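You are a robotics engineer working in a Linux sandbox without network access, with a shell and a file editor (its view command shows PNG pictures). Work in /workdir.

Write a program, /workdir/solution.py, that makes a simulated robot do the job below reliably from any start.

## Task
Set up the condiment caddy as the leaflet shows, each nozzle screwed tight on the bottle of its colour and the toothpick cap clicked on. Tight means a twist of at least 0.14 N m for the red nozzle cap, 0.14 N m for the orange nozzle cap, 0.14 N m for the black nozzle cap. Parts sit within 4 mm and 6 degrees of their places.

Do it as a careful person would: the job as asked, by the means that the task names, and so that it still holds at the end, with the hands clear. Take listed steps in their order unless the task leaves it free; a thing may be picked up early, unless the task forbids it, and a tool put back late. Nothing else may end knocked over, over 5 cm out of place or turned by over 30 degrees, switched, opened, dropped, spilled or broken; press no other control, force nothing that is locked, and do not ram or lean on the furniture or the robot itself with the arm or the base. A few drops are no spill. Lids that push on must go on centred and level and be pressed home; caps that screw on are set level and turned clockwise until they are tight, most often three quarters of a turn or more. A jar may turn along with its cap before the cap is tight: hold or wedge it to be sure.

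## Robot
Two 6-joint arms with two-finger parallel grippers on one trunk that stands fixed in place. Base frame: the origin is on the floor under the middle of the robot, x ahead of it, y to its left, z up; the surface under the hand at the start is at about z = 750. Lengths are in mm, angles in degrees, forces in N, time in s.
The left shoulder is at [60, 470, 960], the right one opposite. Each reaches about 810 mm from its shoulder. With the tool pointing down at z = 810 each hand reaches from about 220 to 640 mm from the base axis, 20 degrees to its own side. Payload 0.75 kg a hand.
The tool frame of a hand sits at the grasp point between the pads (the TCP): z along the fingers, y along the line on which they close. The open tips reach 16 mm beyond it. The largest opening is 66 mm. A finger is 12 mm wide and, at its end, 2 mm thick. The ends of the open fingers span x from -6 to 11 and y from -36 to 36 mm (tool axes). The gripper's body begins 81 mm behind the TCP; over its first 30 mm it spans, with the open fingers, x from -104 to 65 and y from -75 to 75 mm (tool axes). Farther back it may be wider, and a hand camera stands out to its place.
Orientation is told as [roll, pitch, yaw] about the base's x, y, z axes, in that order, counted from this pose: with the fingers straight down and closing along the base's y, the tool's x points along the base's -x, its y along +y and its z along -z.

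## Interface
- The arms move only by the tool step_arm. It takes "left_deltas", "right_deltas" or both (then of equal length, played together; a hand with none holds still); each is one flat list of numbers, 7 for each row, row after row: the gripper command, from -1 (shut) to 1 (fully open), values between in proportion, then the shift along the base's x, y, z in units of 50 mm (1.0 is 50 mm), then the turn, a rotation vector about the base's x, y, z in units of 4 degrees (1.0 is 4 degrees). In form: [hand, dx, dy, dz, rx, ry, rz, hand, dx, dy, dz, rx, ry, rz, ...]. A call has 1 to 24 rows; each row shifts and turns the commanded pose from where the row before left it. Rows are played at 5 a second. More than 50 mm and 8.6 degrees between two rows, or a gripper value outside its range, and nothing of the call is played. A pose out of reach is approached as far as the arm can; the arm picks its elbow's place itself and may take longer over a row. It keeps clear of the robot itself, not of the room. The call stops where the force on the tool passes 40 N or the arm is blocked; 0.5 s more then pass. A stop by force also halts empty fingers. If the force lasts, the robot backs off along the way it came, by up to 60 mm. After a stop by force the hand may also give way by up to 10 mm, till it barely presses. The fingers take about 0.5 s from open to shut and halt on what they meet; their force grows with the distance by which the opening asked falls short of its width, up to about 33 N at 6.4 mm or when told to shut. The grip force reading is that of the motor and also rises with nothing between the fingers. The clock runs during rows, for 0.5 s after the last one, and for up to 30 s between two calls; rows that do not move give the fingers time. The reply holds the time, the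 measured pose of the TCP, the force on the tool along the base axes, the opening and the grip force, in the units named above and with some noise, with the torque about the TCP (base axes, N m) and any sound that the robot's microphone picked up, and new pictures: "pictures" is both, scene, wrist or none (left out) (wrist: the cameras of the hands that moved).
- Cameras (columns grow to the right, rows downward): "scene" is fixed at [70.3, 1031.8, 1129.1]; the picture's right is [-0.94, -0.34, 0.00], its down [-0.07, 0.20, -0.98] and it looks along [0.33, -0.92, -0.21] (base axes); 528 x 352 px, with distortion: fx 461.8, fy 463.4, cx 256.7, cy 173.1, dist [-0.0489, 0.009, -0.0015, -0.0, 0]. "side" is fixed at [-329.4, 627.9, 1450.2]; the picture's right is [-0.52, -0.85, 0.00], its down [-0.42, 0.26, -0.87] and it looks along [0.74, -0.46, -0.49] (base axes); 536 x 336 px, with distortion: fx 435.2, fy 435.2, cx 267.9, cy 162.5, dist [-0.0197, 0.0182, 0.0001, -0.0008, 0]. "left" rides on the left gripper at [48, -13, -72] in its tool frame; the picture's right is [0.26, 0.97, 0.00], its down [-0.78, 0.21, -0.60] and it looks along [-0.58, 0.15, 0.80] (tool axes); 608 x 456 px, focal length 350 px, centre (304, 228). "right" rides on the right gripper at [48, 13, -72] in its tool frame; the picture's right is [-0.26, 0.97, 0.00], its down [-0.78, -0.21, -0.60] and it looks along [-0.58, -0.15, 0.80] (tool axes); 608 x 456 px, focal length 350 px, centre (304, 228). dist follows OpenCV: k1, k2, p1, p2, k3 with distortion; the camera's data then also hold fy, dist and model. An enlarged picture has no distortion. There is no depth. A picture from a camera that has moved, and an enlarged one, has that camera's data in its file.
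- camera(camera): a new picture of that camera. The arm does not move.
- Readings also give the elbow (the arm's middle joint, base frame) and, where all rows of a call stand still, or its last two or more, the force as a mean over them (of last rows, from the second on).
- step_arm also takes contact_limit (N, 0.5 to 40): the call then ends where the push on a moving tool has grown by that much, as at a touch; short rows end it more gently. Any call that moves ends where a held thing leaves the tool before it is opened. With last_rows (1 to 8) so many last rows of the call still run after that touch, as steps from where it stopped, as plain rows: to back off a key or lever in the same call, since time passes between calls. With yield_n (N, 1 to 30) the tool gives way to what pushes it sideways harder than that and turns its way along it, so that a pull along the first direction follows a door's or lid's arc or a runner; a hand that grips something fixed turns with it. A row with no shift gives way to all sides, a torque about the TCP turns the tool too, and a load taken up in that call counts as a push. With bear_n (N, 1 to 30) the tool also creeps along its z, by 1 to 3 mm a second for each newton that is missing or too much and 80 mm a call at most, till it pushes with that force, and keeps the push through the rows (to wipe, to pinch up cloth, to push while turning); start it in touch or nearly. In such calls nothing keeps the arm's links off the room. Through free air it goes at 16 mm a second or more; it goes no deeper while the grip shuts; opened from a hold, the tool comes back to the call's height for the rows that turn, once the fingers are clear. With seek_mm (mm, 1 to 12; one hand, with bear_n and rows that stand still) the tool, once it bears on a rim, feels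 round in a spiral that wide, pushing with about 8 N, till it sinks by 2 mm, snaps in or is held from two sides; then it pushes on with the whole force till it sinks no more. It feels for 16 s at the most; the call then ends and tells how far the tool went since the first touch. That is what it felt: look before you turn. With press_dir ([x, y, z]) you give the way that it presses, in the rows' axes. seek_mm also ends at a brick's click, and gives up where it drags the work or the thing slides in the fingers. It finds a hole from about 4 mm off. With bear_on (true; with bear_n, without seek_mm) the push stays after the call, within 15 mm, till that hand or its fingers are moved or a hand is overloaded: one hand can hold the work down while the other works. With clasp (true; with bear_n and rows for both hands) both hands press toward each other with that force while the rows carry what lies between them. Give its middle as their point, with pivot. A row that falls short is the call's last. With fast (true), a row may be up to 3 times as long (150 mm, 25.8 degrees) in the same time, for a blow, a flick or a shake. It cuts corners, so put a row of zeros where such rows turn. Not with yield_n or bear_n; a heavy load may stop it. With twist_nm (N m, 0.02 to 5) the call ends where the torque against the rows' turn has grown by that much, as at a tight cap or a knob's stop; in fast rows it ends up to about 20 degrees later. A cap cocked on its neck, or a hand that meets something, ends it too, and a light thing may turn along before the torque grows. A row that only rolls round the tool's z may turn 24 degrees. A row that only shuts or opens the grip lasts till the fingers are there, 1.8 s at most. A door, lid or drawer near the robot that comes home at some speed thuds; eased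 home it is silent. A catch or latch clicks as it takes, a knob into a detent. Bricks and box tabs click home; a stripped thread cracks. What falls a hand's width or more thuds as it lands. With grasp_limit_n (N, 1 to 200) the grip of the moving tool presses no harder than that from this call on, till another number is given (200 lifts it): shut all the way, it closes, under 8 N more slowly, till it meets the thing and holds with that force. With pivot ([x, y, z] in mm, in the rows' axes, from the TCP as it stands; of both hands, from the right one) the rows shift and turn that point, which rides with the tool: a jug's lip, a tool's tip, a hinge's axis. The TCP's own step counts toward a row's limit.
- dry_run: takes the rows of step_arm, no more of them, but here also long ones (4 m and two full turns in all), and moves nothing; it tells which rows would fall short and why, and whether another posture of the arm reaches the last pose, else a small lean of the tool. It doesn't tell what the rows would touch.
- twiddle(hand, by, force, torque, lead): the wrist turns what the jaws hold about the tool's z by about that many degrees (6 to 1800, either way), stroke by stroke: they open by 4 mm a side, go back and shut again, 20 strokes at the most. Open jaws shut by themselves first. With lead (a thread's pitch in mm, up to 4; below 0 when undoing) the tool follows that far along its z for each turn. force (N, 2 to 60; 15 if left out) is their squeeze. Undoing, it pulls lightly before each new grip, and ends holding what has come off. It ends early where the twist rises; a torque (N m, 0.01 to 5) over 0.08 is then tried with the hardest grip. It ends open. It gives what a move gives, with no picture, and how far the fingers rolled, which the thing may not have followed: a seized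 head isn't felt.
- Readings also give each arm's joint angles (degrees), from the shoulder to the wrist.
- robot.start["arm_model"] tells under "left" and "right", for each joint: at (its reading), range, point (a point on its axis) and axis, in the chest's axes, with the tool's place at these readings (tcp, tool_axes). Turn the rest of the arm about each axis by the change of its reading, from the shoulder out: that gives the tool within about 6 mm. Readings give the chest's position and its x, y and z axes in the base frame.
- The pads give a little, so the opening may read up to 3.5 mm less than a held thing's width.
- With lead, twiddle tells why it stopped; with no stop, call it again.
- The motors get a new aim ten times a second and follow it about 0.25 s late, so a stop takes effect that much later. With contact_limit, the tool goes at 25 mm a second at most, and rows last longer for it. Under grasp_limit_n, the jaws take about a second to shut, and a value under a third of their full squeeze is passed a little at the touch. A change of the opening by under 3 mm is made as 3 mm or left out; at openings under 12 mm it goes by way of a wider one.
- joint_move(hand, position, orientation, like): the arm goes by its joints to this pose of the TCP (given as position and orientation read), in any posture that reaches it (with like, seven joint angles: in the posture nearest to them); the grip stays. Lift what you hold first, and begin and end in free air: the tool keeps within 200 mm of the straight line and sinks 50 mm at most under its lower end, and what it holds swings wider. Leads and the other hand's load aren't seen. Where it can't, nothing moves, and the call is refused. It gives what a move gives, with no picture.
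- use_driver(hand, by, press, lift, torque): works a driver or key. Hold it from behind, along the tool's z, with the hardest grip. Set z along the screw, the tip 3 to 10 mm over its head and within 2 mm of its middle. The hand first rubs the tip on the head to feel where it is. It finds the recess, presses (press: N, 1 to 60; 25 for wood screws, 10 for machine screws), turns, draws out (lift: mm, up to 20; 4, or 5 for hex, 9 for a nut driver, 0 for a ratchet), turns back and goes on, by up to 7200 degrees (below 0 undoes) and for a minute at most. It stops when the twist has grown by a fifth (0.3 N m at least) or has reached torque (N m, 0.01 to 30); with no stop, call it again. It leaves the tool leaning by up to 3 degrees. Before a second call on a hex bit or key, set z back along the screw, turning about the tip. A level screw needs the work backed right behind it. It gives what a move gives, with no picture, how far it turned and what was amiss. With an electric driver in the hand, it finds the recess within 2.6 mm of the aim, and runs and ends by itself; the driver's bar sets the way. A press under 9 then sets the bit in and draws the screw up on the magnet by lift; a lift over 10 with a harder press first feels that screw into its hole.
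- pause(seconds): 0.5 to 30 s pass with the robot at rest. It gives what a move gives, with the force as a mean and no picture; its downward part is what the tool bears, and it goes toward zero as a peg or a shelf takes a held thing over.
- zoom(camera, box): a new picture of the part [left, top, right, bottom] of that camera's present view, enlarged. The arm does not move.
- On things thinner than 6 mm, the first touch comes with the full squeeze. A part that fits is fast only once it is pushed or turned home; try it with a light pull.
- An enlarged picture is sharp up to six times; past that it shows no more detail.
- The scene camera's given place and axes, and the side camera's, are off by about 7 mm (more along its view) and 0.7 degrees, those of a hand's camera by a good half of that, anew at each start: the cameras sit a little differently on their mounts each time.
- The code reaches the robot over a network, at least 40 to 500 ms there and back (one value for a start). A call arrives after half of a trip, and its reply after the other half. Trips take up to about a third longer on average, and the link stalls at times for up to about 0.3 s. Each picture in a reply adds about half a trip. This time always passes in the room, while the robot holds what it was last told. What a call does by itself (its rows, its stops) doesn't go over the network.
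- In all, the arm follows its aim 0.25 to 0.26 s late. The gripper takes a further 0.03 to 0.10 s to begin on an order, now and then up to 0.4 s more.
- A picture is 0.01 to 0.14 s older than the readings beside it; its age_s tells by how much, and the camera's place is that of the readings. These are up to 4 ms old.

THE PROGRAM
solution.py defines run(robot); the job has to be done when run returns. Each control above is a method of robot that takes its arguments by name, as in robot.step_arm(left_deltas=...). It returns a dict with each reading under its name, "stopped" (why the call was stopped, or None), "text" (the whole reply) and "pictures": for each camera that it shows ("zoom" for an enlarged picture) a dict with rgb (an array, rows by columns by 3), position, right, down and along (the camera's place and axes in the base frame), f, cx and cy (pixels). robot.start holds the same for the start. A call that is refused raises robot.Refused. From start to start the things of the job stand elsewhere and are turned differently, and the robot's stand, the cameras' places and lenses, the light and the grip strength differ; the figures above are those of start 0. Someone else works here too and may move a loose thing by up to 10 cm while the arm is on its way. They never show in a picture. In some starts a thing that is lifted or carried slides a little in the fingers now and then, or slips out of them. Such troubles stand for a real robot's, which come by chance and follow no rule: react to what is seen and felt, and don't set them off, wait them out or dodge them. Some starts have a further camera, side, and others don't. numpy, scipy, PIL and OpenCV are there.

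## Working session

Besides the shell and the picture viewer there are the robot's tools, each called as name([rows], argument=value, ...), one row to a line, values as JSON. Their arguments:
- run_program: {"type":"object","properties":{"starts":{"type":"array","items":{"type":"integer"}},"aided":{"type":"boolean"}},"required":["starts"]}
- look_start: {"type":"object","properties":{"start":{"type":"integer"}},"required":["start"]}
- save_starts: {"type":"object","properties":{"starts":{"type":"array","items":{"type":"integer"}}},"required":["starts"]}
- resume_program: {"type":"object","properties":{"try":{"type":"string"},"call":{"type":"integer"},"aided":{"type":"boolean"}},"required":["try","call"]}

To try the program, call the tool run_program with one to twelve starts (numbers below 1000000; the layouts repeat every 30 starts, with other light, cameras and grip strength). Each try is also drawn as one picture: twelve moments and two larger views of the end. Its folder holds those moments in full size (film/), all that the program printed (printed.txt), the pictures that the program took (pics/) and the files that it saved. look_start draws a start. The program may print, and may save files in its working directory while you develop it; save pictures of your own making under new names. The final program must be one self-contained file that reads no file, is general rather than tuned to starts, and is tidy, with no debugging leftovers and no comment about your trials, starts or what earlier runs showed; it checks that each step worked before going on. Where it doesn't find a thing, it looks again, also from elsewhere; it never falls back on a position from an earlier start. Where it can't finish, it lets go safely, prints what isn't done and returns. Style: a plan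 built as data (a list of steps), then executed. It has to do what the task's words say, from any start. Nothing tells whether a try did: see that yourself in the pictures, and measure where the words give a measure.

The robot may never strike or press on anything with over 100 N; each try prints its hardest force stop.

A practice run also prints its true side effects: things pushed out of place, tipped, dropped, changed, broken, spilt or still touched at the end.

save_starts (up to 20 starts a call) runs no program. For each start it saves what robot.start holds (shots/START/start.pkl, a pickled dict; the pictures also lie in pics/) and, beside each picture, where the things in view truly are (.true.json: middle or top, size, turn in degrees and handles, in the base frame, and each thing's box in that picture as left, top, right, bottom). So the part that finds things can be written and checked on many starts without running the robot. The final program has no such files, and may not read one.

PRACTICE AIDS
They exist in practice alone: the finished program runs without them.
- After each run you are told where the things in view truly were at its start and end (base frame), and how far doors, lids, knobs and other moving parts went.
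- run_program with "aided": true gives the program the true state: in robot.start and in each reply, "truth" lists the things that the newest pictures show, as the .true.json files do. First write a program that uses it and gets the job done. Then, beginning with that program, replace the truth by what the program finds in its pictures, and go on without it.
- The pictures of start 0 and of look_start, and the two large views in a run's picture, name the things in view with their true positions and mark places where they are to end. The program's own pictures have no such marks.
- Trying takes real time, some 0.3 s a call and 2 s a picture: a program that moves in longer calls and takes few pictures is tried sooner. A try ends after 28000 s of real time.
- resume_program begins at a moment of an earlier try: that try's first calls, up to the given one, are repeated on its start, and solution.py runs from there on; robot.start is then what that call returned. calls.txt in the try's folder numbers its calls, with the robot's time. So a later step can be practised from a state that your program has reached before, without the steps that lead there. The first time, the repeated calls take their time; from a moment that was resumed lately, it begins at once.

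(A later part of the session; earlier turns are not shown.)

```bash
cd /workdir; cat src/70_plan.py src/80_skills.py src/90_job.py
```

```text
# ---------------------------------------------------------------- choosing grasps

STANDOFF = 50.0
TO_TAKE, TO_LEAVE = (20, 14, 9), (14, 9, 3)  # how much wider than a thing the fingers may open


@dataclass(eq=False)
class Grasp:
    """tool: the tool's pose in the thing's frame; point: where it holds the thing."""
    tool: np.ndarray
    point: np.ndarray
    width: float
    cost: float = 0.0

    @property
    def tilt(self):
        return angle(self.tool[:3, 2], -UP)


@dataclass
class Stance:
    """An arm with a grasp on a thing that is at a pose, its fingers opening so wide."""
    arm: Arm
    grasp: Grasp
    pose: np.ndarray
    opening: float
    cost: float

    @property
    def tool(self):
        return self.pose @ self.grasp.tool


def lying(thing):
    return thing.pose[2, 2] < 0.7


def grasps_of(thing, fine):
    """Grasps that keep the hand clear of the thing itself and the fingertips above its foot."""
    itself, found = Obstacles([(thing.shape, np.eye(4))]), []
    steepest = 150 if lying(thing) else 70
    for grip, tilt in itertools.product(thing.grips, range(-steepest, steepest + 1, 5 if fine else 10)):
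        point = np.array([grip.x, 0, grip.z])
        for bite in np.arange(grip.bite, 2.9, -0.5) if fine or grip.cost < 2 else ():
            T = pose(tool_axes(grip.spin, tilt * DEG), point) @ pose(p=(-PAD, 0, bite - TIP))
            centres, radii = hand_balls(T, grip.width + 10)
            gaps = itself.gaps(centres, radii, floor=False)
            if gaps[:FINGERS_END].min() > 2 and gaps[FINGERS_END:].min() > 3 and centres[:6, 2].min() > 2.5:
                found.append(Grasp(T, point, grip.width, grip.cost))
                break
    return found


def posture_cost(q):
    """Grows with a tilted tool, a stretched arm and joints near their ends."""
    _, wrist, T = chain(q)
    tilt = np.arccos(np.clip(-T[2, 2], -1, 1))
    room = np.minimum(q - JOINT_LOW, JOINT_HIGH - q)[3:] / DEG
    return (0.8 * (tilt / (50 * DEG)) ** 2 + max(0, norm(wrist) - LONGEST + 30) ** 2 / 900
            + (np.maximum(0, 1 - room / [50, 15, 35]) ** 2).sum() + 0.1 * abs(q[5]) + 0.1 * abs(q[3]))


def squeeze_cost(arm, q, opening, obstacles):
    """Grows as the hand comes near other things; infinite if it would touch them."""
    centres, radii = arm.balls(q, opening)
    gaps, heights = obstacles.gaps(centres, radii, floor=False), centres[:, 2] - radii - TABLE
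    fingers, body = gaps[:FINGERS_END].min(), np.minimum(gaps, heights)[FINGERS_END:].min()
    if min(fingers, heights.min()) < 2 or body < 3:
        return np.inf
    return 2.5 * max(0, 1 - fingers / 9) ** 2 + 3 * max(0, 1 - body / 18) ** 2


def best_stance(arm, grasp, poses, obstacles, rise, spares):
    """The best of the poses for coming in with open fingers and for rising with the thing."""
    reachable, best = [], None
    for P in poses:
        T = P @ grasp.tool
        q = arm.joints(T) if T[2, 2] < 0.05 else None
        if q is not None:
            reachable.append((posture_cost(q) + grasp.cost, P, T, q))
    for cost, P, T, q in sorted(reachable, key=lambda item: item[0]):
        for spare, extra in zip(spares, (0, 0.3, 1)):
            if best is not None and cost + extra >= best.cost:
                break
            opening = min(WIDEST, grasp.width + spare)
            tight = squeeze_cost(arm, q, opening, obstacles)
            if tight == np.inf or (best is not None and cost + extra + tight >= best.cost):
                continue
            ways = [(arm.joints(shifted(T, way * share)), width) for share in (0.3, 0.6, 1)
                    for way, width in ((-STANDOFF * T[:3, 2], opening), (rise * UP, grasp.width))]
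            if any(way is None or abs(way - q).max() > 50 * DEG for way, _ in ways):
                break
            tight = max([tight] + [squeeze_cost(arm, way, width, obstacles) for way, width in ways])
            if tight < np.inf and (best is None or cost + extra + tight < best.cost):
                best = Stance(arm, grasp, P, opening, cost + extra + tight)
    return best


def stances(rig, thing, T, among, rise, spares=TO_TAKE, strain=0.0):
    """For each (arm, grasp) that can hold the thing at a pose, the best way to do so.

    With strain, the fingers meet the thing askew by that angle and turn it as they take it.
    """
    obstacles, variants, found = rig.obstacles(but=[thing]), thing.variants(T), {}
    axis = T[:3, 0] if thing.topple is None and not lying(thing) else UP
    for arm, grasp in among:
        poses = variants if not strain else [
            turned(P, rot(axis * turn), apply(P, grasp.point)) for P in variants for turn in (strain, -strain)]
        stance = best_stance(arm, grasp, poses, obstacles, rise, spares)
        if stance:
            found[arm, grasp] = stance
    return found


def seats(rig, thing, among):
    return stances(rig, thing, thing.goal, among, thing.depth + 25, TO_LEAVE)


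def lift_of(thing):
    """How far a thing is raised straight up to be free of what it stands in."""
    if thing.base.pose is not None and norm(thing.pose[:2, 3] - thing.goal[:2, 3]) < 15:
        return max(30, thing.goal[2, 3] + thing.depth + 15 - thing.pose[2, 3])
    return 30


def cheapest(found, count=7):
    """Only the few best stances of each arm."""
    ranked = sorted(found, key=lambda key: found[key].cost)
    return [key for arm in dict.fromkeys(key[0] for key in ranked) for key in
            [key for key in ranked if key[0] is arm][:count]]


def free_spots(rig, thing, arms, count):
    """Roomy places on the table within reach of these arms."""
    spots = table_grid(rig.table[0] + 40, rig.table[1] - 40)[::2, ::2].reshape(-1, 3)
    room = rig.obstacles(but=[thing]).gaps(spots + 12 * UP, floor=False) - norm(thing.shape.high[:2])
    far = np.max([norm((spots - arm.shoulder)[:, :2]) for arm in arms], axis=0)
    score = (np.minimum(room, 75) - 0.25 * np.maximum(far - 540, 0) - 0.4 * np.maximum(380 - far, 0)
             - 0.02 * norm(spots - thing.middle) - 999 * (room < 9))
    chosen = []
    for k in np.argsort(-score)[:2000]:
        if len(chosen) < count and room[k] >= 9 and all(norm(spots[k] - old) > 45 for old in chosen):
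            chosen.append(spots[k])
    return chosen


def on_table(thing, T):
    return shifted(T, (TABLE - apply(T, thing.shape.corners)[:, 2].min()) * UP)


def put_stance(rig, arm, thing, grasp, spot, rest, yaw=None):
    """How to set a thing down; one that rights itself may be let go while it still leans."""
    leans = [0.0]
    if rest[2, 2] > 0.9 and thing.topple and grasp.tilt > 45 * DEG:
        leans = thing.topple * np.array([0.3, 0.65, 1])
    hinge = unit(np.cross(grasp.tool[:3, 2], -UP))
    obstacles, best = rig.obstacles(but=[thing]), None
    for lean in leans:
        poses = [on_table(thing, P @ pose(rot(lean * hinge)))
                 for a in (np.arange(0, thing.period or 0.1, 15 * DEG) if yaw is None else [yaw])
                 for P in thing.variants(pose(rz(a), spot) @ rest)]
        stance = best_stance(arm, grasp, poses, obstacles, 25, TO_LEAVE)
        if stance:
            stance.cost += 2 * lean ** 2
            best = stance if best is None or stance.cost < best.cost else best
    return best


def via_table(rig, thing, picks, places):
    """The best way to stand the thing on the table where the next transfer seats it."""
    best, takers = (np.inf, None), cheapest(places)
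    givers = cheapest({key: picks[key] for key in picks if key[1].tilt <= 65 * DEG + thing.topple})
    for giver, taker in itertools.product(rig.arms, repeat=2):
        first, second = ([key for key in keys if key[0] is arm]
                         for keys, arm in ((givers, giver), (takers, taker)))
        for spot in free_spots(rig, thing, [giver, taker], 5) if first and second else ():
            for yaw in np.arange(0, thing.period or 0.1, 15 * DEG):
                onward = stances(rig, thing, pose(rz(yaw), spot), second, 30)
                rest = min([9.0 if lying(thing) else np.inf] + [
                    stance.cost + places[key].cost for key, stance in onward.items()])
                for key in first:
                    if picks[key].cost + rest < best[0]:
                        put = put_stance(rig, giver, thing, key[1], spot, np.eye(4), yaw)
                        if put and picks[key].cost + put.cost + rest < best[0]:
                            best = picks[key].cost + put.cost + rest, (picks[key], put)
    return best


def turn_round(rig, thing, picks, grasps):
    """The best way to lay a lying thing down again so that it can be stood up."""
    best = (np.inf, None)
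    rest = pose(ry(angle(thing.pose[:3, 2], UP)), (-thing.shape.middle[2] / 3, 0, 0))
    righting = [grasp for grasp in grasps if grasp.tilt <= 55 * DEG + thing.topple]
    for arm in dict.fromkeys(key[0] for key in picks):
        for spot, yaw in itertools.product(free_spots(rig, thing, [arm], 3), np.arange(12) * 30 * DEG):
            laid = on_table(thing, pose(rz(yaw), spot) @ rest)
            onward = stances(rig, thing, laid, [(arm, grasp) for grasp in righting[::2]], 30)
            for key in cheapest(picks, 4) if onward else ():
                cost = 8 + picks[key].cost + min(stance.cost for stance in onward.values())
                if key[0] is arm and cost < best[0]:
                    put = put_stance(rig, arm, thing, key[1], spot, rest, yaw)
                    if put and cost + put.cost < best[0]:
                        best = cost + put.cost, (picks[key], put)
    return best


def hands_apart(first, second):
    """The least space between two hands that are both on a thing."""
    (a, ra), (b, rb) = (hand_balls(grasp.tool, grasp.width + 16) for grasp in (first, second))
    return (cdist(a, b) - ra[:, None] - rb).min()


def meeting(thing, giver, given, taker, taken, obstacles):
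    """The best place in the air for two hands to hold a thing, pointing at each other."""
    across = given.tool[:3, 2] - taken.tool[:3, 2]
    down = given.tool[:3, 2] + taken.tool[:3, 2] - 0.2 * UP if thing.topple is None else -UP
    down = unit(down - across * (across @ down) / (across @ across) * (thing.topple is None))
    across = unit(across - down * (across @ down))
    inward = np.array([0, -giver.side, 0])
    square = (np.array([inward, -UP, np.cross(inward, -UP)]).T
              @ np.array([across, down, np.cross(across, down)]))
    best = None
    for x, z, roll in itertools.product((330, 400), (960, 1030), (0, -25, -50)):
        R = ry(roll * DEG * (thing.topple is None)) @ square
        P, cost = pose(R, np.array([x, 0, z]) - R @ (given.point + taken.point) / 2), 0.0
        for arm, T in ((giver, P @ given.tool), (taker, P @ taken.tool)):
            q, away = arm.joints(T), arm.joints(shifted(T, -STANDOFF * T[:3, 2]))
            if q is None or away is None:
                break
            cost += 0.5 * posture_cost(q) + squeeze_cost(arm, q, WIDEST, obstacles)
        else:
            if cost < (best.cost if best else np.inf):
                best = Stance(taker, taken, P, min(WIDEST, taken.width + 20), cost)
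    return best


def via_hands(rig, thing, picks, places):
    """The best way to pass the thing to the other hand."""
    best, obstacles, tried = (np.inf, None), rig.obstacles(but=[thing]), 0
    pairs = [(pick.cost + place.cost, pick, place) for pick in picks.values()
             for place in places.values() if pick.arm is not place.arm]
    for cost, pick, place in sorted(pairs, key=lambda pair: pair[0])[:2500]:
        if cost + 1 >= best[0] or tried > 60:
            break
        for variant in thing.variants(np.eye(4))[::1 if thing.period else 6]:
            grasp = place.grasp
            taken = Grasp(variant @ grasp.tool, apply(variant, grasp.point), grasp.width)
            apart = hands_apart(pick.grasp, taken)
            total = cost + 4 * max(0, 1 - apart / 25) ** 2
            if apart >= 9 and total + 1 < best[0]:
                tried += 1
                meet = meeting(thing, pick.arm, pick.grasp, place.arm, taken, obstacles)
                if meet and total + meet.cost < best[0] and obstacles.gaps(
                        apply(meet.pose, thing.shape.skin)).min() > 25:
                    best = total + meet.cost, (pick, meet)
    return best


def ways_on(rig, thing, picks, places, grasps):
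    """The ways to go on from these picks: (cost, "seat" | "table" | "hands", pick, where to)."""
    ways = [(picks[key].cost + places[key].cost, "seat", picks[key], places[key])
            for key in picks if key in places]
    detours = [("hands", via_hands, places)]
    if thing.topple is not None:
        detours = [("table", via_table, places),
                   ("table", turn_round, grasps) if lying(thing) else detours[0]]
    for rank, (kind, detour, onward) in enumerate(detours):
        if min([way[0] for way in ways], default=np.inf) > 5 + 7 * rank:
            cost, found = detour(rig, thing, picks, onward)
            if found:
                ways.append((cost + 2 + 2 * rank, kind, *found))
    return ways


def plan_transfer(rig, thing):
    """The best next move for a thing; awkward grasps are tried only if plain ones fail."""
    ways = []
    for level, strain in enumerate((0, 0, 8, 15, 22, 30, 40, 50, 62)):
        if level < 2:
            grasps = grasps_of(thing, level > 0)
            everyone = list(itertools.product(rig.arms, grasps))
            places = seats(rig, thing, everyone)
        picks = stances(rig, thing, thing.pose, everyone, lift_of(thing), TO_TAKE, strain * DEG)
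        ways += [(cost + strain / 3, *way) for cost, *way in ways_on(rig, thing, picks, places, grasps)]
        if ways and min(way[0] for way in ways) < 9 + 2.5 * level:
            break
    if not ways:
        raise Trouble(f"no way is found to carry the {thing.name}")
    return min(ways, key=lambda way: way[0])


def plan_onward(rig, thing, arm):
    """The best next move for a thing as it really sits in a hand."""
    key = arm, Grasp(inverse(arm.hold), arm.grasp.point, arm.grasp.width)
    picks = {key: Stance(*key, thing.pose, arm.opening, 0.0)}
    with rig.lenient(1.5):
        ways = [(place.cost, "seat", place) for place in seats(rig, thing, [key]).values()]
    for fine in (False, True):
        if min([way[0] for way in ways], default=np.inf) > 6 + 5 * fine:
            grasps = grasps_of(thing, fine)
            places = seats(rig, thing, itertools.product(rig.arms, grasps))
            ways += [(cost + 2, kind, to) for cost, kind, _, to in ways_on(rig, thing, picks, places, grasps)]
    if not ways:
        raise Trouble(f"the {thing.name} cannot be carried on as it is held")
    return min(ways, key=lambda way: way[0])[1:]


def best_order(rig, things):
    """The order in which the things, once seated, are least in the way of those that follow."""
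    kept = {thing: thing.pose for thing in things}

    @functools.cache
    def cost(thing, before):
        for other in things:
            other.pose = other.goal if other in before else kept[other]
        if thing.shape is NOZZLE:
            return plan_strokes(rig, thing)[0]
        near = min(rig.arms, key=lambda arm: norm(arm.shoulder - thing.middle))
        grasps = [grasp for grasp in grasps_of(thing, False) if grasp.tool[0, 2] >= 0]
        places = seats(rig, thing, itertools.product(rig.arms, grasps))
        return min([30] + [place.cost + 4 * (place.arm is not near) for place in places.values()])

    order = min(itertools.permutations(things), key=lambda order: sum(
        cost(thing, frozenset(order[:k])) for k, thing in enumerate(order)))
    for thing in things:
        thing.pose = kept[thing]
    return order


def plan_strokes(rig, nozzle):
    """The arm and the arc of tool poses with which a nozzle is best turned clockwise."""
    best, obstacles, grip = (99.0, None, None), rig.obstacles(but=[nozzle]), nozzle.grips[0]
    point = nozzle.goal[:3, 3] + (grip.z - 3) * UP
    for arm, tilt in itertools.product(rig.arms, range(-40, 66, 5)):
        tools = [pose(tool_axes(a * DEG, tilt * DEG), point) @ pose(p=(-PAD, 0, grip.bite - TIP))
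                 for a in heading(point - arm.shoulder) / DEG + 180 * (tilt < 0) + np.arange(90, -91, -10)]
        joints = [arm.joints(T) for T in tools]
        costs = [np.inf if q is None else posture_cost(q)
                 + squeeze_cost(arm, q, grip.width + 12, obstacles) for q in joints]
        for first, last in itertools.combinations(range(len(tools)), 2):
            if not 3 <= last - first <= 12 or max(costs[first:last + 1]) == np.inf:
                continue
            if abs(np.diff(joints[first:last + 1], axis=0)).max() > 25 * DEG:
                continue
            cost = max(costs[first:last + 1]) + 14 / (last - first)
            if cost < best[0] and all(arm.joints(shifted(T, -STANDOFF * T[:3, 2])) is not None
                                      for T in (tools[first], tools[last])):
                best = cost, arm, tools[first:last + 1]
    return best


# ---------------------------------------------------------------- close looks

def sight(rig, view, thing, spread):
    """A thing's pose as a close view shows it; None if too little of it is in view."""
    others = rig.placed([thing])
    for widening in (1, 3):
        found = fit([view], thing.shape, thing.pose, spread * widening, others)
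        if found.amount < 20 and widening == 1:
            return None
        share, count = painted([view], thing, found.pose, others)
        if found.support > 0.27 + 0.03 * widening and (share > 0.1 or count < 0.5 or found.support > 0.5):
            return found.pose
    if not thing.confirmed:
        raise Lost(thing)
    return None


def sight_standing(rig, view, thing):
    """Looks at a thing that stands or lies; returns its pose as this hand sees it."""
    lean = (2.0 if thing.topple is None and not lying(thing) else 0.6) * DEG
    yaw = np.clip(2.5 / thing.shape.radius, 1 * DEG, 5 * DEG) * bool(thing.period or lying(thing))
    T = sight(rig, view, thing, freedom(3, 2, lean, yaw))
    if T is None:
        return thing.pose
    turn = rotvec(T[:3, :3] @ thing.pose[:3, :3].T)[2]
    shift = (apply(T, thing.shape.middle) - thing.middle) * (1 - UP)
    rig.move(thing, shifted(turned(thing.pose, rz(turn), thing.middle), shift))
    return T


def sight_load(rig, view, arm):
    """Measures how a thing sits in the fingers."""
    thing, T = arm.load, arm.tool()
    turns = T[:3, :3] * np.array([1, 3.5, 1]) * DEG
    swings = np.cross(turns.T, thing.middle - apply(thing.pose, arm.grasp.point)).T
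    seen = sight(rig, view, thing, np.block([[T[:3, :3] * [2, 0.7, 2], swings], [np.zeros((3, 3)), turns]]))
    if seen is not None:
        thing.pose, arm.hold = seen, inverse(T) @ seen


def distance(thing, A, B):
    """How far any part of a thing is from one pose to another."""
    return norm(apply(A, thing.shape.corners) - apply(thing.nearest(B, A), thing.shape.corners)).max()


# ---------------------------------------------------------------- taking and leaving

def stand_off(rig, arm, T, distances=(90, 70, STANDOFF, 35, 20)):
    """The farthest clear pose straight behind a tool pose."""
    obstacles = rig.obstacles()
    for length in distances:
        back = shifted(T, -length * T[:3, 2])
        path = straight(arm, T, back, 20)
        if path and min(rig.gap(arm, q, obstacles, arm.grip) for q in path[len(path) // 2:]) > (
                8 if length > STANDOFF else -5):
            return back
    raise Trouble(f"the {arm.name} hand has no room")


def close_in(rig, arm, thing, P, tool, sighting):
    """Brings open fingers onto a thing, looking at it on the way; None if it has moved.

    P is the thing's pose, in the one of its like turns to which the tool's pose refers.
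    """
    expected = thing.pose
    relative = inverse(expected) @ P @ tool
    rig.travel(arm, arm.joints(stand_off(rig, arm, P @ tool), True))
    for length in (22, 0):
        rig.send(arm, [arm.command])
        rig.learn(arm)
        T = sighting(rig, rig.snap(arm), thing) @ relative
        if distance(thing, thing.pose, expected) > 9:
            return None
        if length and rig.glide(arm, shifted(T, -length * T[:3, 2]), 70, 1):
            raise Trouble(f"the {arm.name} hand met something near the {thing.name}")
    rig.settle(arm, T, -10 * T[:3, 2], 1.8)
    return T


def shut_on(rig, arm, thing, grasp, T):
    """Grips a thing with the tool near T, and notes how it sits in the fingers."""
    miss = apply(inverse(T), arm.tool()[:3, 3])
    rig.open(arm, 0, grasp_limit_n=200)
    if not arm.holds(grasp.width):
        raise Lost(thing)
    arm.load, arm.grasp, arm.hold = thing, grasp, shifted(inverse(grasp.tool), -miss * [1, 0, 1])
    thing.pose, thing.seated, thing.confirmed = arm.tool() @ arm.hold, False, False


def take(rig, thing, stance):
    """Picks a thing up."""
    arm, rise = stance.arm, lift_of(thing)
    park(rig, rig.other(arm))
    arm.grip = stance.opening
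    T = close_in(rig, arm, thing, stance.pose, stance.grasp.tool, sight_standing)
    if T is not None:
        shut_on(rig, arm, thing, stance.grasp, T)
        rig.glide(arm, shifted(T, rise * UP), 60, 1)
        sight_load(rig, rig.snap(arm), arm)


def let_go(rig, arm, opening):
    """Opens the fingers without a jolt and draws them back."""
    rig.relax(arm)
    arm.load = None
    rig.open(arm, max(opening, arm.opening + 6))
    rig.glide(arm, stand_off(rig, arm, arm.tool(arm.aim), (STANDOFF, 35, 20, 10)), 60, 1)


def hover(rig, arm, T, rise):
    """Carries the load to above a tool pose."""
    park(rig, rig.other(arm))
    for height in (rise + 25, rise):
        q = arm.joints(shifted(T, height * UP), True)
        if q is not None:
            rig.travel(arm, q)
            return
    raise Trouble(f"the {arm.name} arm cannot reach")


def put(rig, thing, stance):
    """Sets a thing down on the table."""
    arm = stance.arm
    hover(rig, arm, stance.tool, 25)
    rig.glide(arm, shifted(stance.tool, 14 * UP), 60, 2)
    rig.learn(arm)
    sight_load(rig, rig.snap(arm), arm)
    P = stance.tool @ arm.hold
    if stance.pose[2, 2] > 0.999:
        P = turned(P, swing(P[:3, 2], UP), P[:3, 3])
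    rig.glide(arm, shifted(on_table(thing, P), -3.5 * UP) @ inverse(arm.hold), 25, 2)
    P = thing.pose
    if not lying(thing):
        P = turned(P, swing(P[:3, 2], UP), min(apply(P, thing.shape.corners), key=lambda point: point[2]))
    let_go(rig, arm, stance.opening)
    thing.pose = on_table(thing, P)
    sight_standing(rig, rig.snap(arm), thing)


def hand_over(rig, thing, stance):
    """Passes a thing to the other hand."""
    taker, giver = stance.arm, rig.other(stance.arm)
    park(rig, taker)
    q = giver.joints(stance.pose @ inverse(giver.hold), True)
    rig.travel(giver, q)
    rig.send(giver, [giver.command] * 2)
    sight_load(rig, rig.snap(giver), giver)

    def sighting(rig, view, thing):
        seen = sight(rig, view, thing, freedom(3, 3, 1.2 * DEG, 1.2 * DEG))
        return thing.pose if seen is None else seen

    taker.grip = stance.opening
    T = close_in(rig, taker, thing, thing.pose, stance.grasp.tool, sighting)
    shut_on(rig, taker, thing, stance.grasp, T)
    let_go(rig, giver, giver.grasp.width + 22)
    park(rig, giver)
    sight_load(rig, rig.snap(taker), taker)


# ---------------------------------------------------------------- seating

def misfit(thing, base, T):
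    """How far a pose is from the seat: sideways, upward, and as an angle."""
    local = inverse(base @ thing.seat) @ T
    return norm(local[:2, 3]), local[2, 3], norm(rotvec(thing.nearest(local, np.eye(4))[:3, :3]))


def line_up(rig, arm, like):
    """Looks at the load and at its base; returns the tool pose that seats it."""
    thing, view = arm.load, rig.snap(arm)
    sight_load(rig, view, arm)
    seat = sight_standing(rig, view, thing.base) @ thing.seat
    return thing.nearest(seat, like) @ inverse(arm.hold)


def height_over(arm, T):
    """How far the load is above where it would be with the tool at T."""
    return (arm.tool() @ arm.hold - T @ arm.hold)[2, 3]


def wiggle(rig, arm, T, reach):
    """Rubs the load round on the rim of its seat while pressing it down."""
    point, twist = (T @ arm.hold)[:3, 3], reach / 200 * bool(arm.load.period)
    path = []
    for k, a in enumerate(np.arange(1, 17) * np.pi / 4):
        radius = reach * np.sin(np.pi * (k + 1) / 16) ** 0.5
        ripple = turned(T, rz(twist * np.sin(1.5 * a)), point)
        path += [arm.joints(shifted(ripple, [radius * np.cos(a), radius * np.sin(a), 0]), True)]
    for q in path:
        if q is None:
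            return
    rig.send(arm, [arm.command_for(q) for q in path])


def lower_in(rig, arm, stance):
    """Gets the load past the rim of its seat; returns the tool pose that seats it."""
    thing = arm.load
    depth, entry = thing.depth, min(thing.depth - 2, 5)
    for attempt in range(6):
        T = line_up(rig, arm, stance.pose)
        if norm(T[:3, 3] - stance.tool[:3, 3]) > 20:
            raise Trouble(f"the {thing.name} or its seat has shifted")
        rig.settle(arm, shifted(T, (depth + 6) * UP), 10 * UP, thing.slack, arm.hold[:3, 3])
        pressed = shifted(T, (depth - 10) * UP)
        rig.glide(arm, pressed, 30, 1)
        for reach in (1.5, 2.5, 3.5, None):
            if height_over(arm, T) < depth - entry:
                return T
            if reach:
                wiggle(rig, arm, pressed, reach)
        rig.glide(arm, shifted(T, (depth + 16) * UP), 40, 2)
    raise Trouble(f"the {thing.name} does not go in")


def seat(rig, thing, stance):
    """Lowers a thing into its seat and leaves it there."""
    arm = stance.arm
    hover(rig, arm, stance.tool, thing.depth + 25)
    rig.glide(arm, shifted(stance.tool, (thing.depth + 18) * UP), 60, 2)
    rig.learn(arm)
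    T = lower_in(rig, arm, stance)
    rig.glide(arm, shifted(T, -5 * UP), 35, 1)
    let_go(rig, arm, stance.opening)
    thing.pose = thing.nearest(thing.goal, thing.pose)
    check_seat(rig, rig.snap(arm), thing)


def check_seat(rig, view, thing):
    """Notes whether a view shows a thing in its seat."""
    base = sight_standing(rig, view, thing.base)
    T = sight(rig, view, thing, freedom(1.5, 2.5, 2 * DEG, 2 * DEG * bool(thing.period)))
    if T is None:
        T = base @ inverse(thing.base.pose) @ thing.pose
    aside, above, turn = misfit(thing, base, T)
    rig.move(thing, thing.base.pose @ inverse(base) @ T)
    thing.seated = aside < 3.5 and above < 3.5 and turn < 6 * DEG


# ---------------------------------------------------------------- the job

def withdraw(rig, arm):
    """Opens an empty hand and takes it up and away."""
    arm.load = None
    if arm.grip < arm.opening + 3:
        rig.open(arm, arm.opening + 14)
    for way in (-STANDOFF * arm.tool()[:3, 2], 60 * UP):
        T = shifted(arm.tool(arm.aim), way)
        if T[2, 3] < TABLE + 260 and straight(arm, arm.tool(arm.aim), T):
            rig.glide(arm, T)


def recover(rig, trouble):
    """Gets ready to go on after something went wrong."""
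    rig.unknown = []
    for arm in rig.arms:
        if arm.load is None or arm.load is getattr(trouble, "thing", None):
            withdraw(rig, arm)
    if isinstance(trouble, Lost):
        rig.forget(trouble.thing)


def bring(rig, thing):
    """Makes the next move toward having a thing in its seat."""
    arm = rig.holder(thing)
    if thing.base.pose is None:
        locate(rig, thing.base)
    elif thing.pose is None:
        locate(rig, thing)
    elif arm is None:
        take(rig, thing, plan_transfer(rig, thing)[2])
    else:
        kind, stance = plan_onward(rig, thing, arm)
        {"seat": seat, "table": put, "hands": hand_over}[kind](rig, thing, stance)


def place(rig, thing):
    for _ in range(14):
        try:
            bring(rig, thing)
        except Trouble as trouble:
            print(trouble)
            recover(rig, trouble)
        if thing.seated:
            return True
    return False
```

```bash
cd /workdir; cat dev/wrap.py; cat solution.py; cat dev/d1.py; cat build.sh; ls runs | tail -8; ls runs/021_start12 | head -30
```

```text
"""development wrapper: logs calls, truth against belief, checkpoints"""
import sol,exp,pickle,time,functools,traceback,sys
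from exp import *
LOG=open('log.txt','w');S=type('S',(),{})();S.n=0;S.t=0;S.truth={};S.shots=[];S.rig=None;S.depth=0;S.view=None;S.k=0
def log(*a): print('%4d %5.0f'%(S.n,S.t),' '*S.depth,*a,file=LOG,flush=True)
class Spy:
    def __init__(s,robot): s.r=robot;s.start=robot.start;s.Refused=robot.Refused;S.truth.update({NAMES.get(o['name'],o['name']):o for o in robot.start.get('truth',[])})
    def __getattr__(s,name):
        f=getattr(s.r,name)
        def g(**k):
            r=f(**k);S.n+=1;S.t=r.get('time',S.t)
            S.fresh={NAMES.get(o['name'],o['name']):o for o in r.get('truth',[])};S.truth.update(S.fresh)
            extra=[l for l in r['text'].split('\n') if l and not l.startswith(('left','right','time','chest','truth','picture','new pic'))]
            if name!='camera' and (r.get('stopped') or extra): log('!!',r.get('stopped'),extra)
            return r
        return g
def tp(n): return tpose(S.truth[n]) if n in S.truth else None
def rel(t):
    A,B=tp(t.base.name),tp(t.name)
    if A is None or B is None: return ''
    L=inverse(A@t.seat)@B;return 'true off seat %s tilt %.1f yaw %.1f'%(L[:3,3].round(1),S.truth[t.name]['tilt'],wrap(heading(L[:3,0]),t.period or 2*np.pi)/DEG)
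def hook(name,after=None,before=None,owner=sol):
    f=getattr(owner,name)
    def g(*a,**k):
        if before: before(*a,**k)
        t0=time.process_time();S.depth+=1
        try: r=f(*a,**k)
        except Trouble as e: S.depth-=1;log(name,'raised',e);raise
        S.depth-=1
        if after: after(r,time.process_time()-t0,*a,**k)
        return r
    setattr(owner,name,g)
def st(s): return '%s tilt %.0f z%.0f x%.0f op %.0f at %s'%(s.arm.name[0].upper(),s.grasp.tilt/DEG,s.grasp.point[2],s.grasp.point[0],s.opening,s.pose[:3,3].round())
def state(rig,arm):
    r=rig.reply;return 'miss %s F %s M %s op %.1f'%((arm.tool()[:3,3]-arm.tool(arm.aim)[:3,3]).round(1),r[arm.name+'_wrist_force'],r[arm.name+'_wrist_torque'],arm.opening)
def save_view():
    if S.view is not None:
        v,items,lab=S.view
        if items: cv2.imwrite('v%03d.jpg'%lab,overlay(v,items)[:,:,::-1],[1,88])
        S.view=None
def install(deep=True):
    hook('plan_transfer',lambda r,dt,rig,t:log('PLAN',t.name,'%.1f'%r[0],st(r[2]),r[1],st(r[3]),'%.0fs'%dt))
    hook('plan_onward',lambda r,dt,rig,t,a:log('ONWARD',t.name,r[0],st(r[1]),'%.1f'%r[1].cost,'%.0fs'%dt))
    hook('recognise',lambda r,dt,rig,v,t,*a:log('recognise',t.name,r,r and t.middle.round(),'true',S.truth.get(t.name,{}).get('centre')) if not r or t.last_seen is not None else None)
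    hook('locate',before=lambda rig,t:log('LOCATE',t.name))
    hook('recover',before=lambda rig,e:log('RECOVER',e))
    hook('check_seat',lambda r,dt,rig,v,t:log('CHECK',t.name,t.seated,np.round(np.array(misfit(t,t.base.pose,t.pose))/[1,1,DEG],1),rel(t)))
    hook('shut_on',lambda r,dt,rig,a,t,g,T:log('shut',t.name,state(rig,a)))
    hook('settle',lambda r,dt,rig,a,*x,**k:log('settled',r.round(1)),owner=sol.Rig)
    hook('wiggle',lambda r,dt,rig,a,T,x:log('wiggled',x,state(rig,a)))
    hook('let_go',before=lambda rig,a,o:log('let go',state(rig,a)))
    if deep: hook('glide',lambda r,dt,rig,a,T,speed=80,*x,**k:log('glide',speed,state(rig,a)) if speed<=30 or (speed==35 and a.load and 0) else None,owner=sol.Rig)
    S.raw=[]
    def sent(r,dt,rig,a,cs,**k): S.raw.append(dict(n=S.n,arm=a.name,cmd=np.array([unchain(shifted(T,-a.shoulder)) for T in cs]),q=a.q,aim=a.aim,F=rig.reply[a.name+'_wrist_force']+rig.reply[a.name+'_wrist_torque'],load=a.load and a.load.name,stop=r,bias=a.bias,sense=a.sense))
    hook('send',sent,owner=sol.Rig)
    def snapped(v,dt,rig,arm,*a): save_view();S.k+=1;S.view=(v,[],S.k)
    hook('snap',snapped,owner=sol.Rig)
    ofit=sol.fit;osight=sol.sight
    def sight(rig,view,t,spread):
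        last=[]
        def fit(*a,**k): last.append(ofit(*a,**k));return last[-1]
        sol.fit=fit;old=t.pose
        try: return osight(rig,view,t,spread)
        finally:
            sol.fit=ofit;f=last[-1];S.view[1].append((t.shape,f.pose));tr=S.fresh.get(t.name)
            log('v%03d'%S.k,t.name,' '.join('%.2f/%d'%(x.support,x.amount) for x in last),'d',(apply(f.pose,t.shape.middle)-apply(old,t.shape.middle)).round(1),(rotvec(f.pose[:3,:3]@old[:3,:3].T)/DEG).round(1),'err',tr and (apply(f.pose,t.shape.middle*UP)-apply(getattr(rig,'fix',np.eye(4)),tr['centre'])).round(1))
    sol.sight=sight
def checkpoint(rig,tag):
    keep=rig.robot,rig.reply;rig.robot=None;rig.reply={k:v for k,v in rig.reply.items() if k!='pictures'}
    shapes={id(v):k for k,v in vars(sol).items() if isinstance(v,sol.Shape)}
    class P(pickle.Pickler):
        def persistent_id(s,o): return shapes.get(id(o)) if isinstance(o,sol.Shape) else None
    P(open('ck_%d.pkl'%S.n,'wb')).dump((rig,S.truth));rig.robot,rig.reply=keep;log('CHECKPOINT',tag)
def restore(robot,run,n):
    class U(pickle.Unpickler):
        def persistent_load(s,k): return getattr(sol,k)
    rig,tr=U(open('/workdir/runs/%s/ck_%d.pkl'%(run,n),'rb')).load();S.truth=tr;rig.robot=Spy(robot);S.n=n
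    new=catalogue()
    for a in rig.arms: a.straining=False
    for k,t in rig.things.items():
        for f in vars(new[k]):
            if f not in('pose','seated','last_seen','base','fastened','confirmed') or not hasattr(t,f): setattr(t,f,getattr(new[k],f))
    return rig
def quick(robot,run):
    """reuses a stored calibration and survey"""
    from dt import prep
    rig0,views,tr=prep(run);d=pickle.load(open(f'/workdir/runs/{run}/survey.pkl','rb'))
    rig=sol.Rig(Spy(robot));rig.fix=d['caddy']@inverse(d['truth']['caddy']);rig.table=rig0.table;rig.unknown=[]
    for a,e,v in zip(rig.arms,d['errors'],(views[8],views[0])): a.set_errors(e);a.gain=v.gain
    for n,T in tr.items():
        if n!='card': rig.things[n].pose=T
    for n in('card','leaflet'): sol.recognise(rig,views,rig.things[n],rig.things[n].rests)
    return rig
def which(robot):
    p=np.array(robot.start['left_position']+robot.start['right_position'])
    return min(RUNS,key=lambda r:norm(p-np.array((lambda s:s['left_position']+s['right_position'])(pickle.load(open('/workdir/shots/%s/start.pkl'%r.split('start')[1],'rb'))))))
def guarded(f):
    def g(robot):
        t0=time.time()
        try: f(robot)
        except Exception: log(traceback.format_exc());print(traceback.format_exc()[-600:])
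        pickle.dump(getattr(S,'raw',[]),open('raw.pkl','wb'))
        save_view();print('%d calls %.0f s sim %.0f s real %.0f s cpu'%(S.n,S.t,time.time()-t0,time.process_time()))
    return g
import sys;sys.path.insert(0,'/workdir/dev')
from wrap import *
@guarded
def run(robot):
    rig=quick(robot,which(robot));install()
    for n in ['cup','handle','card','chopsticks']:
        t=rig.things[n];print(t.name,sol.place(rig,t));checkpoint(rig,t.name)
from wrap import *
import types
r=types.SimpleNamespace(start={},Refused=Exception)
rig=restore(r,'019_start12',293);a=rig.arms[1];t=a.load
k,s=sol.plan_onward(rig,t,a);g=a.joints(shifted(s.tool,76*UP));print(a.aim/DEG,g/DEG)
print([x is None for x in (between(a,a.aim,g,a.hold),between(a,a.aim,g))])
ob=rig.obstacles(a)
print([round(rig.gap(a,q,ob,a.opening,t,a.hold)) for q in [a.aim]+between(a,a.aim,g,a.hold)])
print(a.tool(a.aim)[:3,3],a.joints(a.tool(a.aim)),[a.joints(shifted(a.tool(a.aim),UP*z)) is not None for z in(0,20,50,100)])
l=rig.arms[0];print(l.tool()[:3,3])
for i in range(3): print(rig.route(a,g) is not None)
#!/bin/bash
# concatenates src/*.py into dev/sol.py; "build.sh final" also writes solution.py
cd /workdir; cat src/*.py > dev/sol.py
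[ "$1" = final ] && cp dev/sol.py solution.py
exit 0
019_start3
019_start5
020_start12
020_start5
021_start0
021_start12
021_start28
021_start5
calls.txt
ck_190.pkl
ck_21.pkl
ck_66.pkl
ck_727.pkl
film
film.png
log.txt
pics
printed.txt
raw.pkl
solution.py
v001.jpg
v002.jpg
v003.jpg
v004.jpg
v005.jpg
v006.jpg
v007.jpg
v008.jpg
v009.jpg
v010.jpg
v011.jpg
v012.jpg
v013.jpg
v014.jpg
v015.jpg
v019.jpg
v020.jpg
v024.jpg
```

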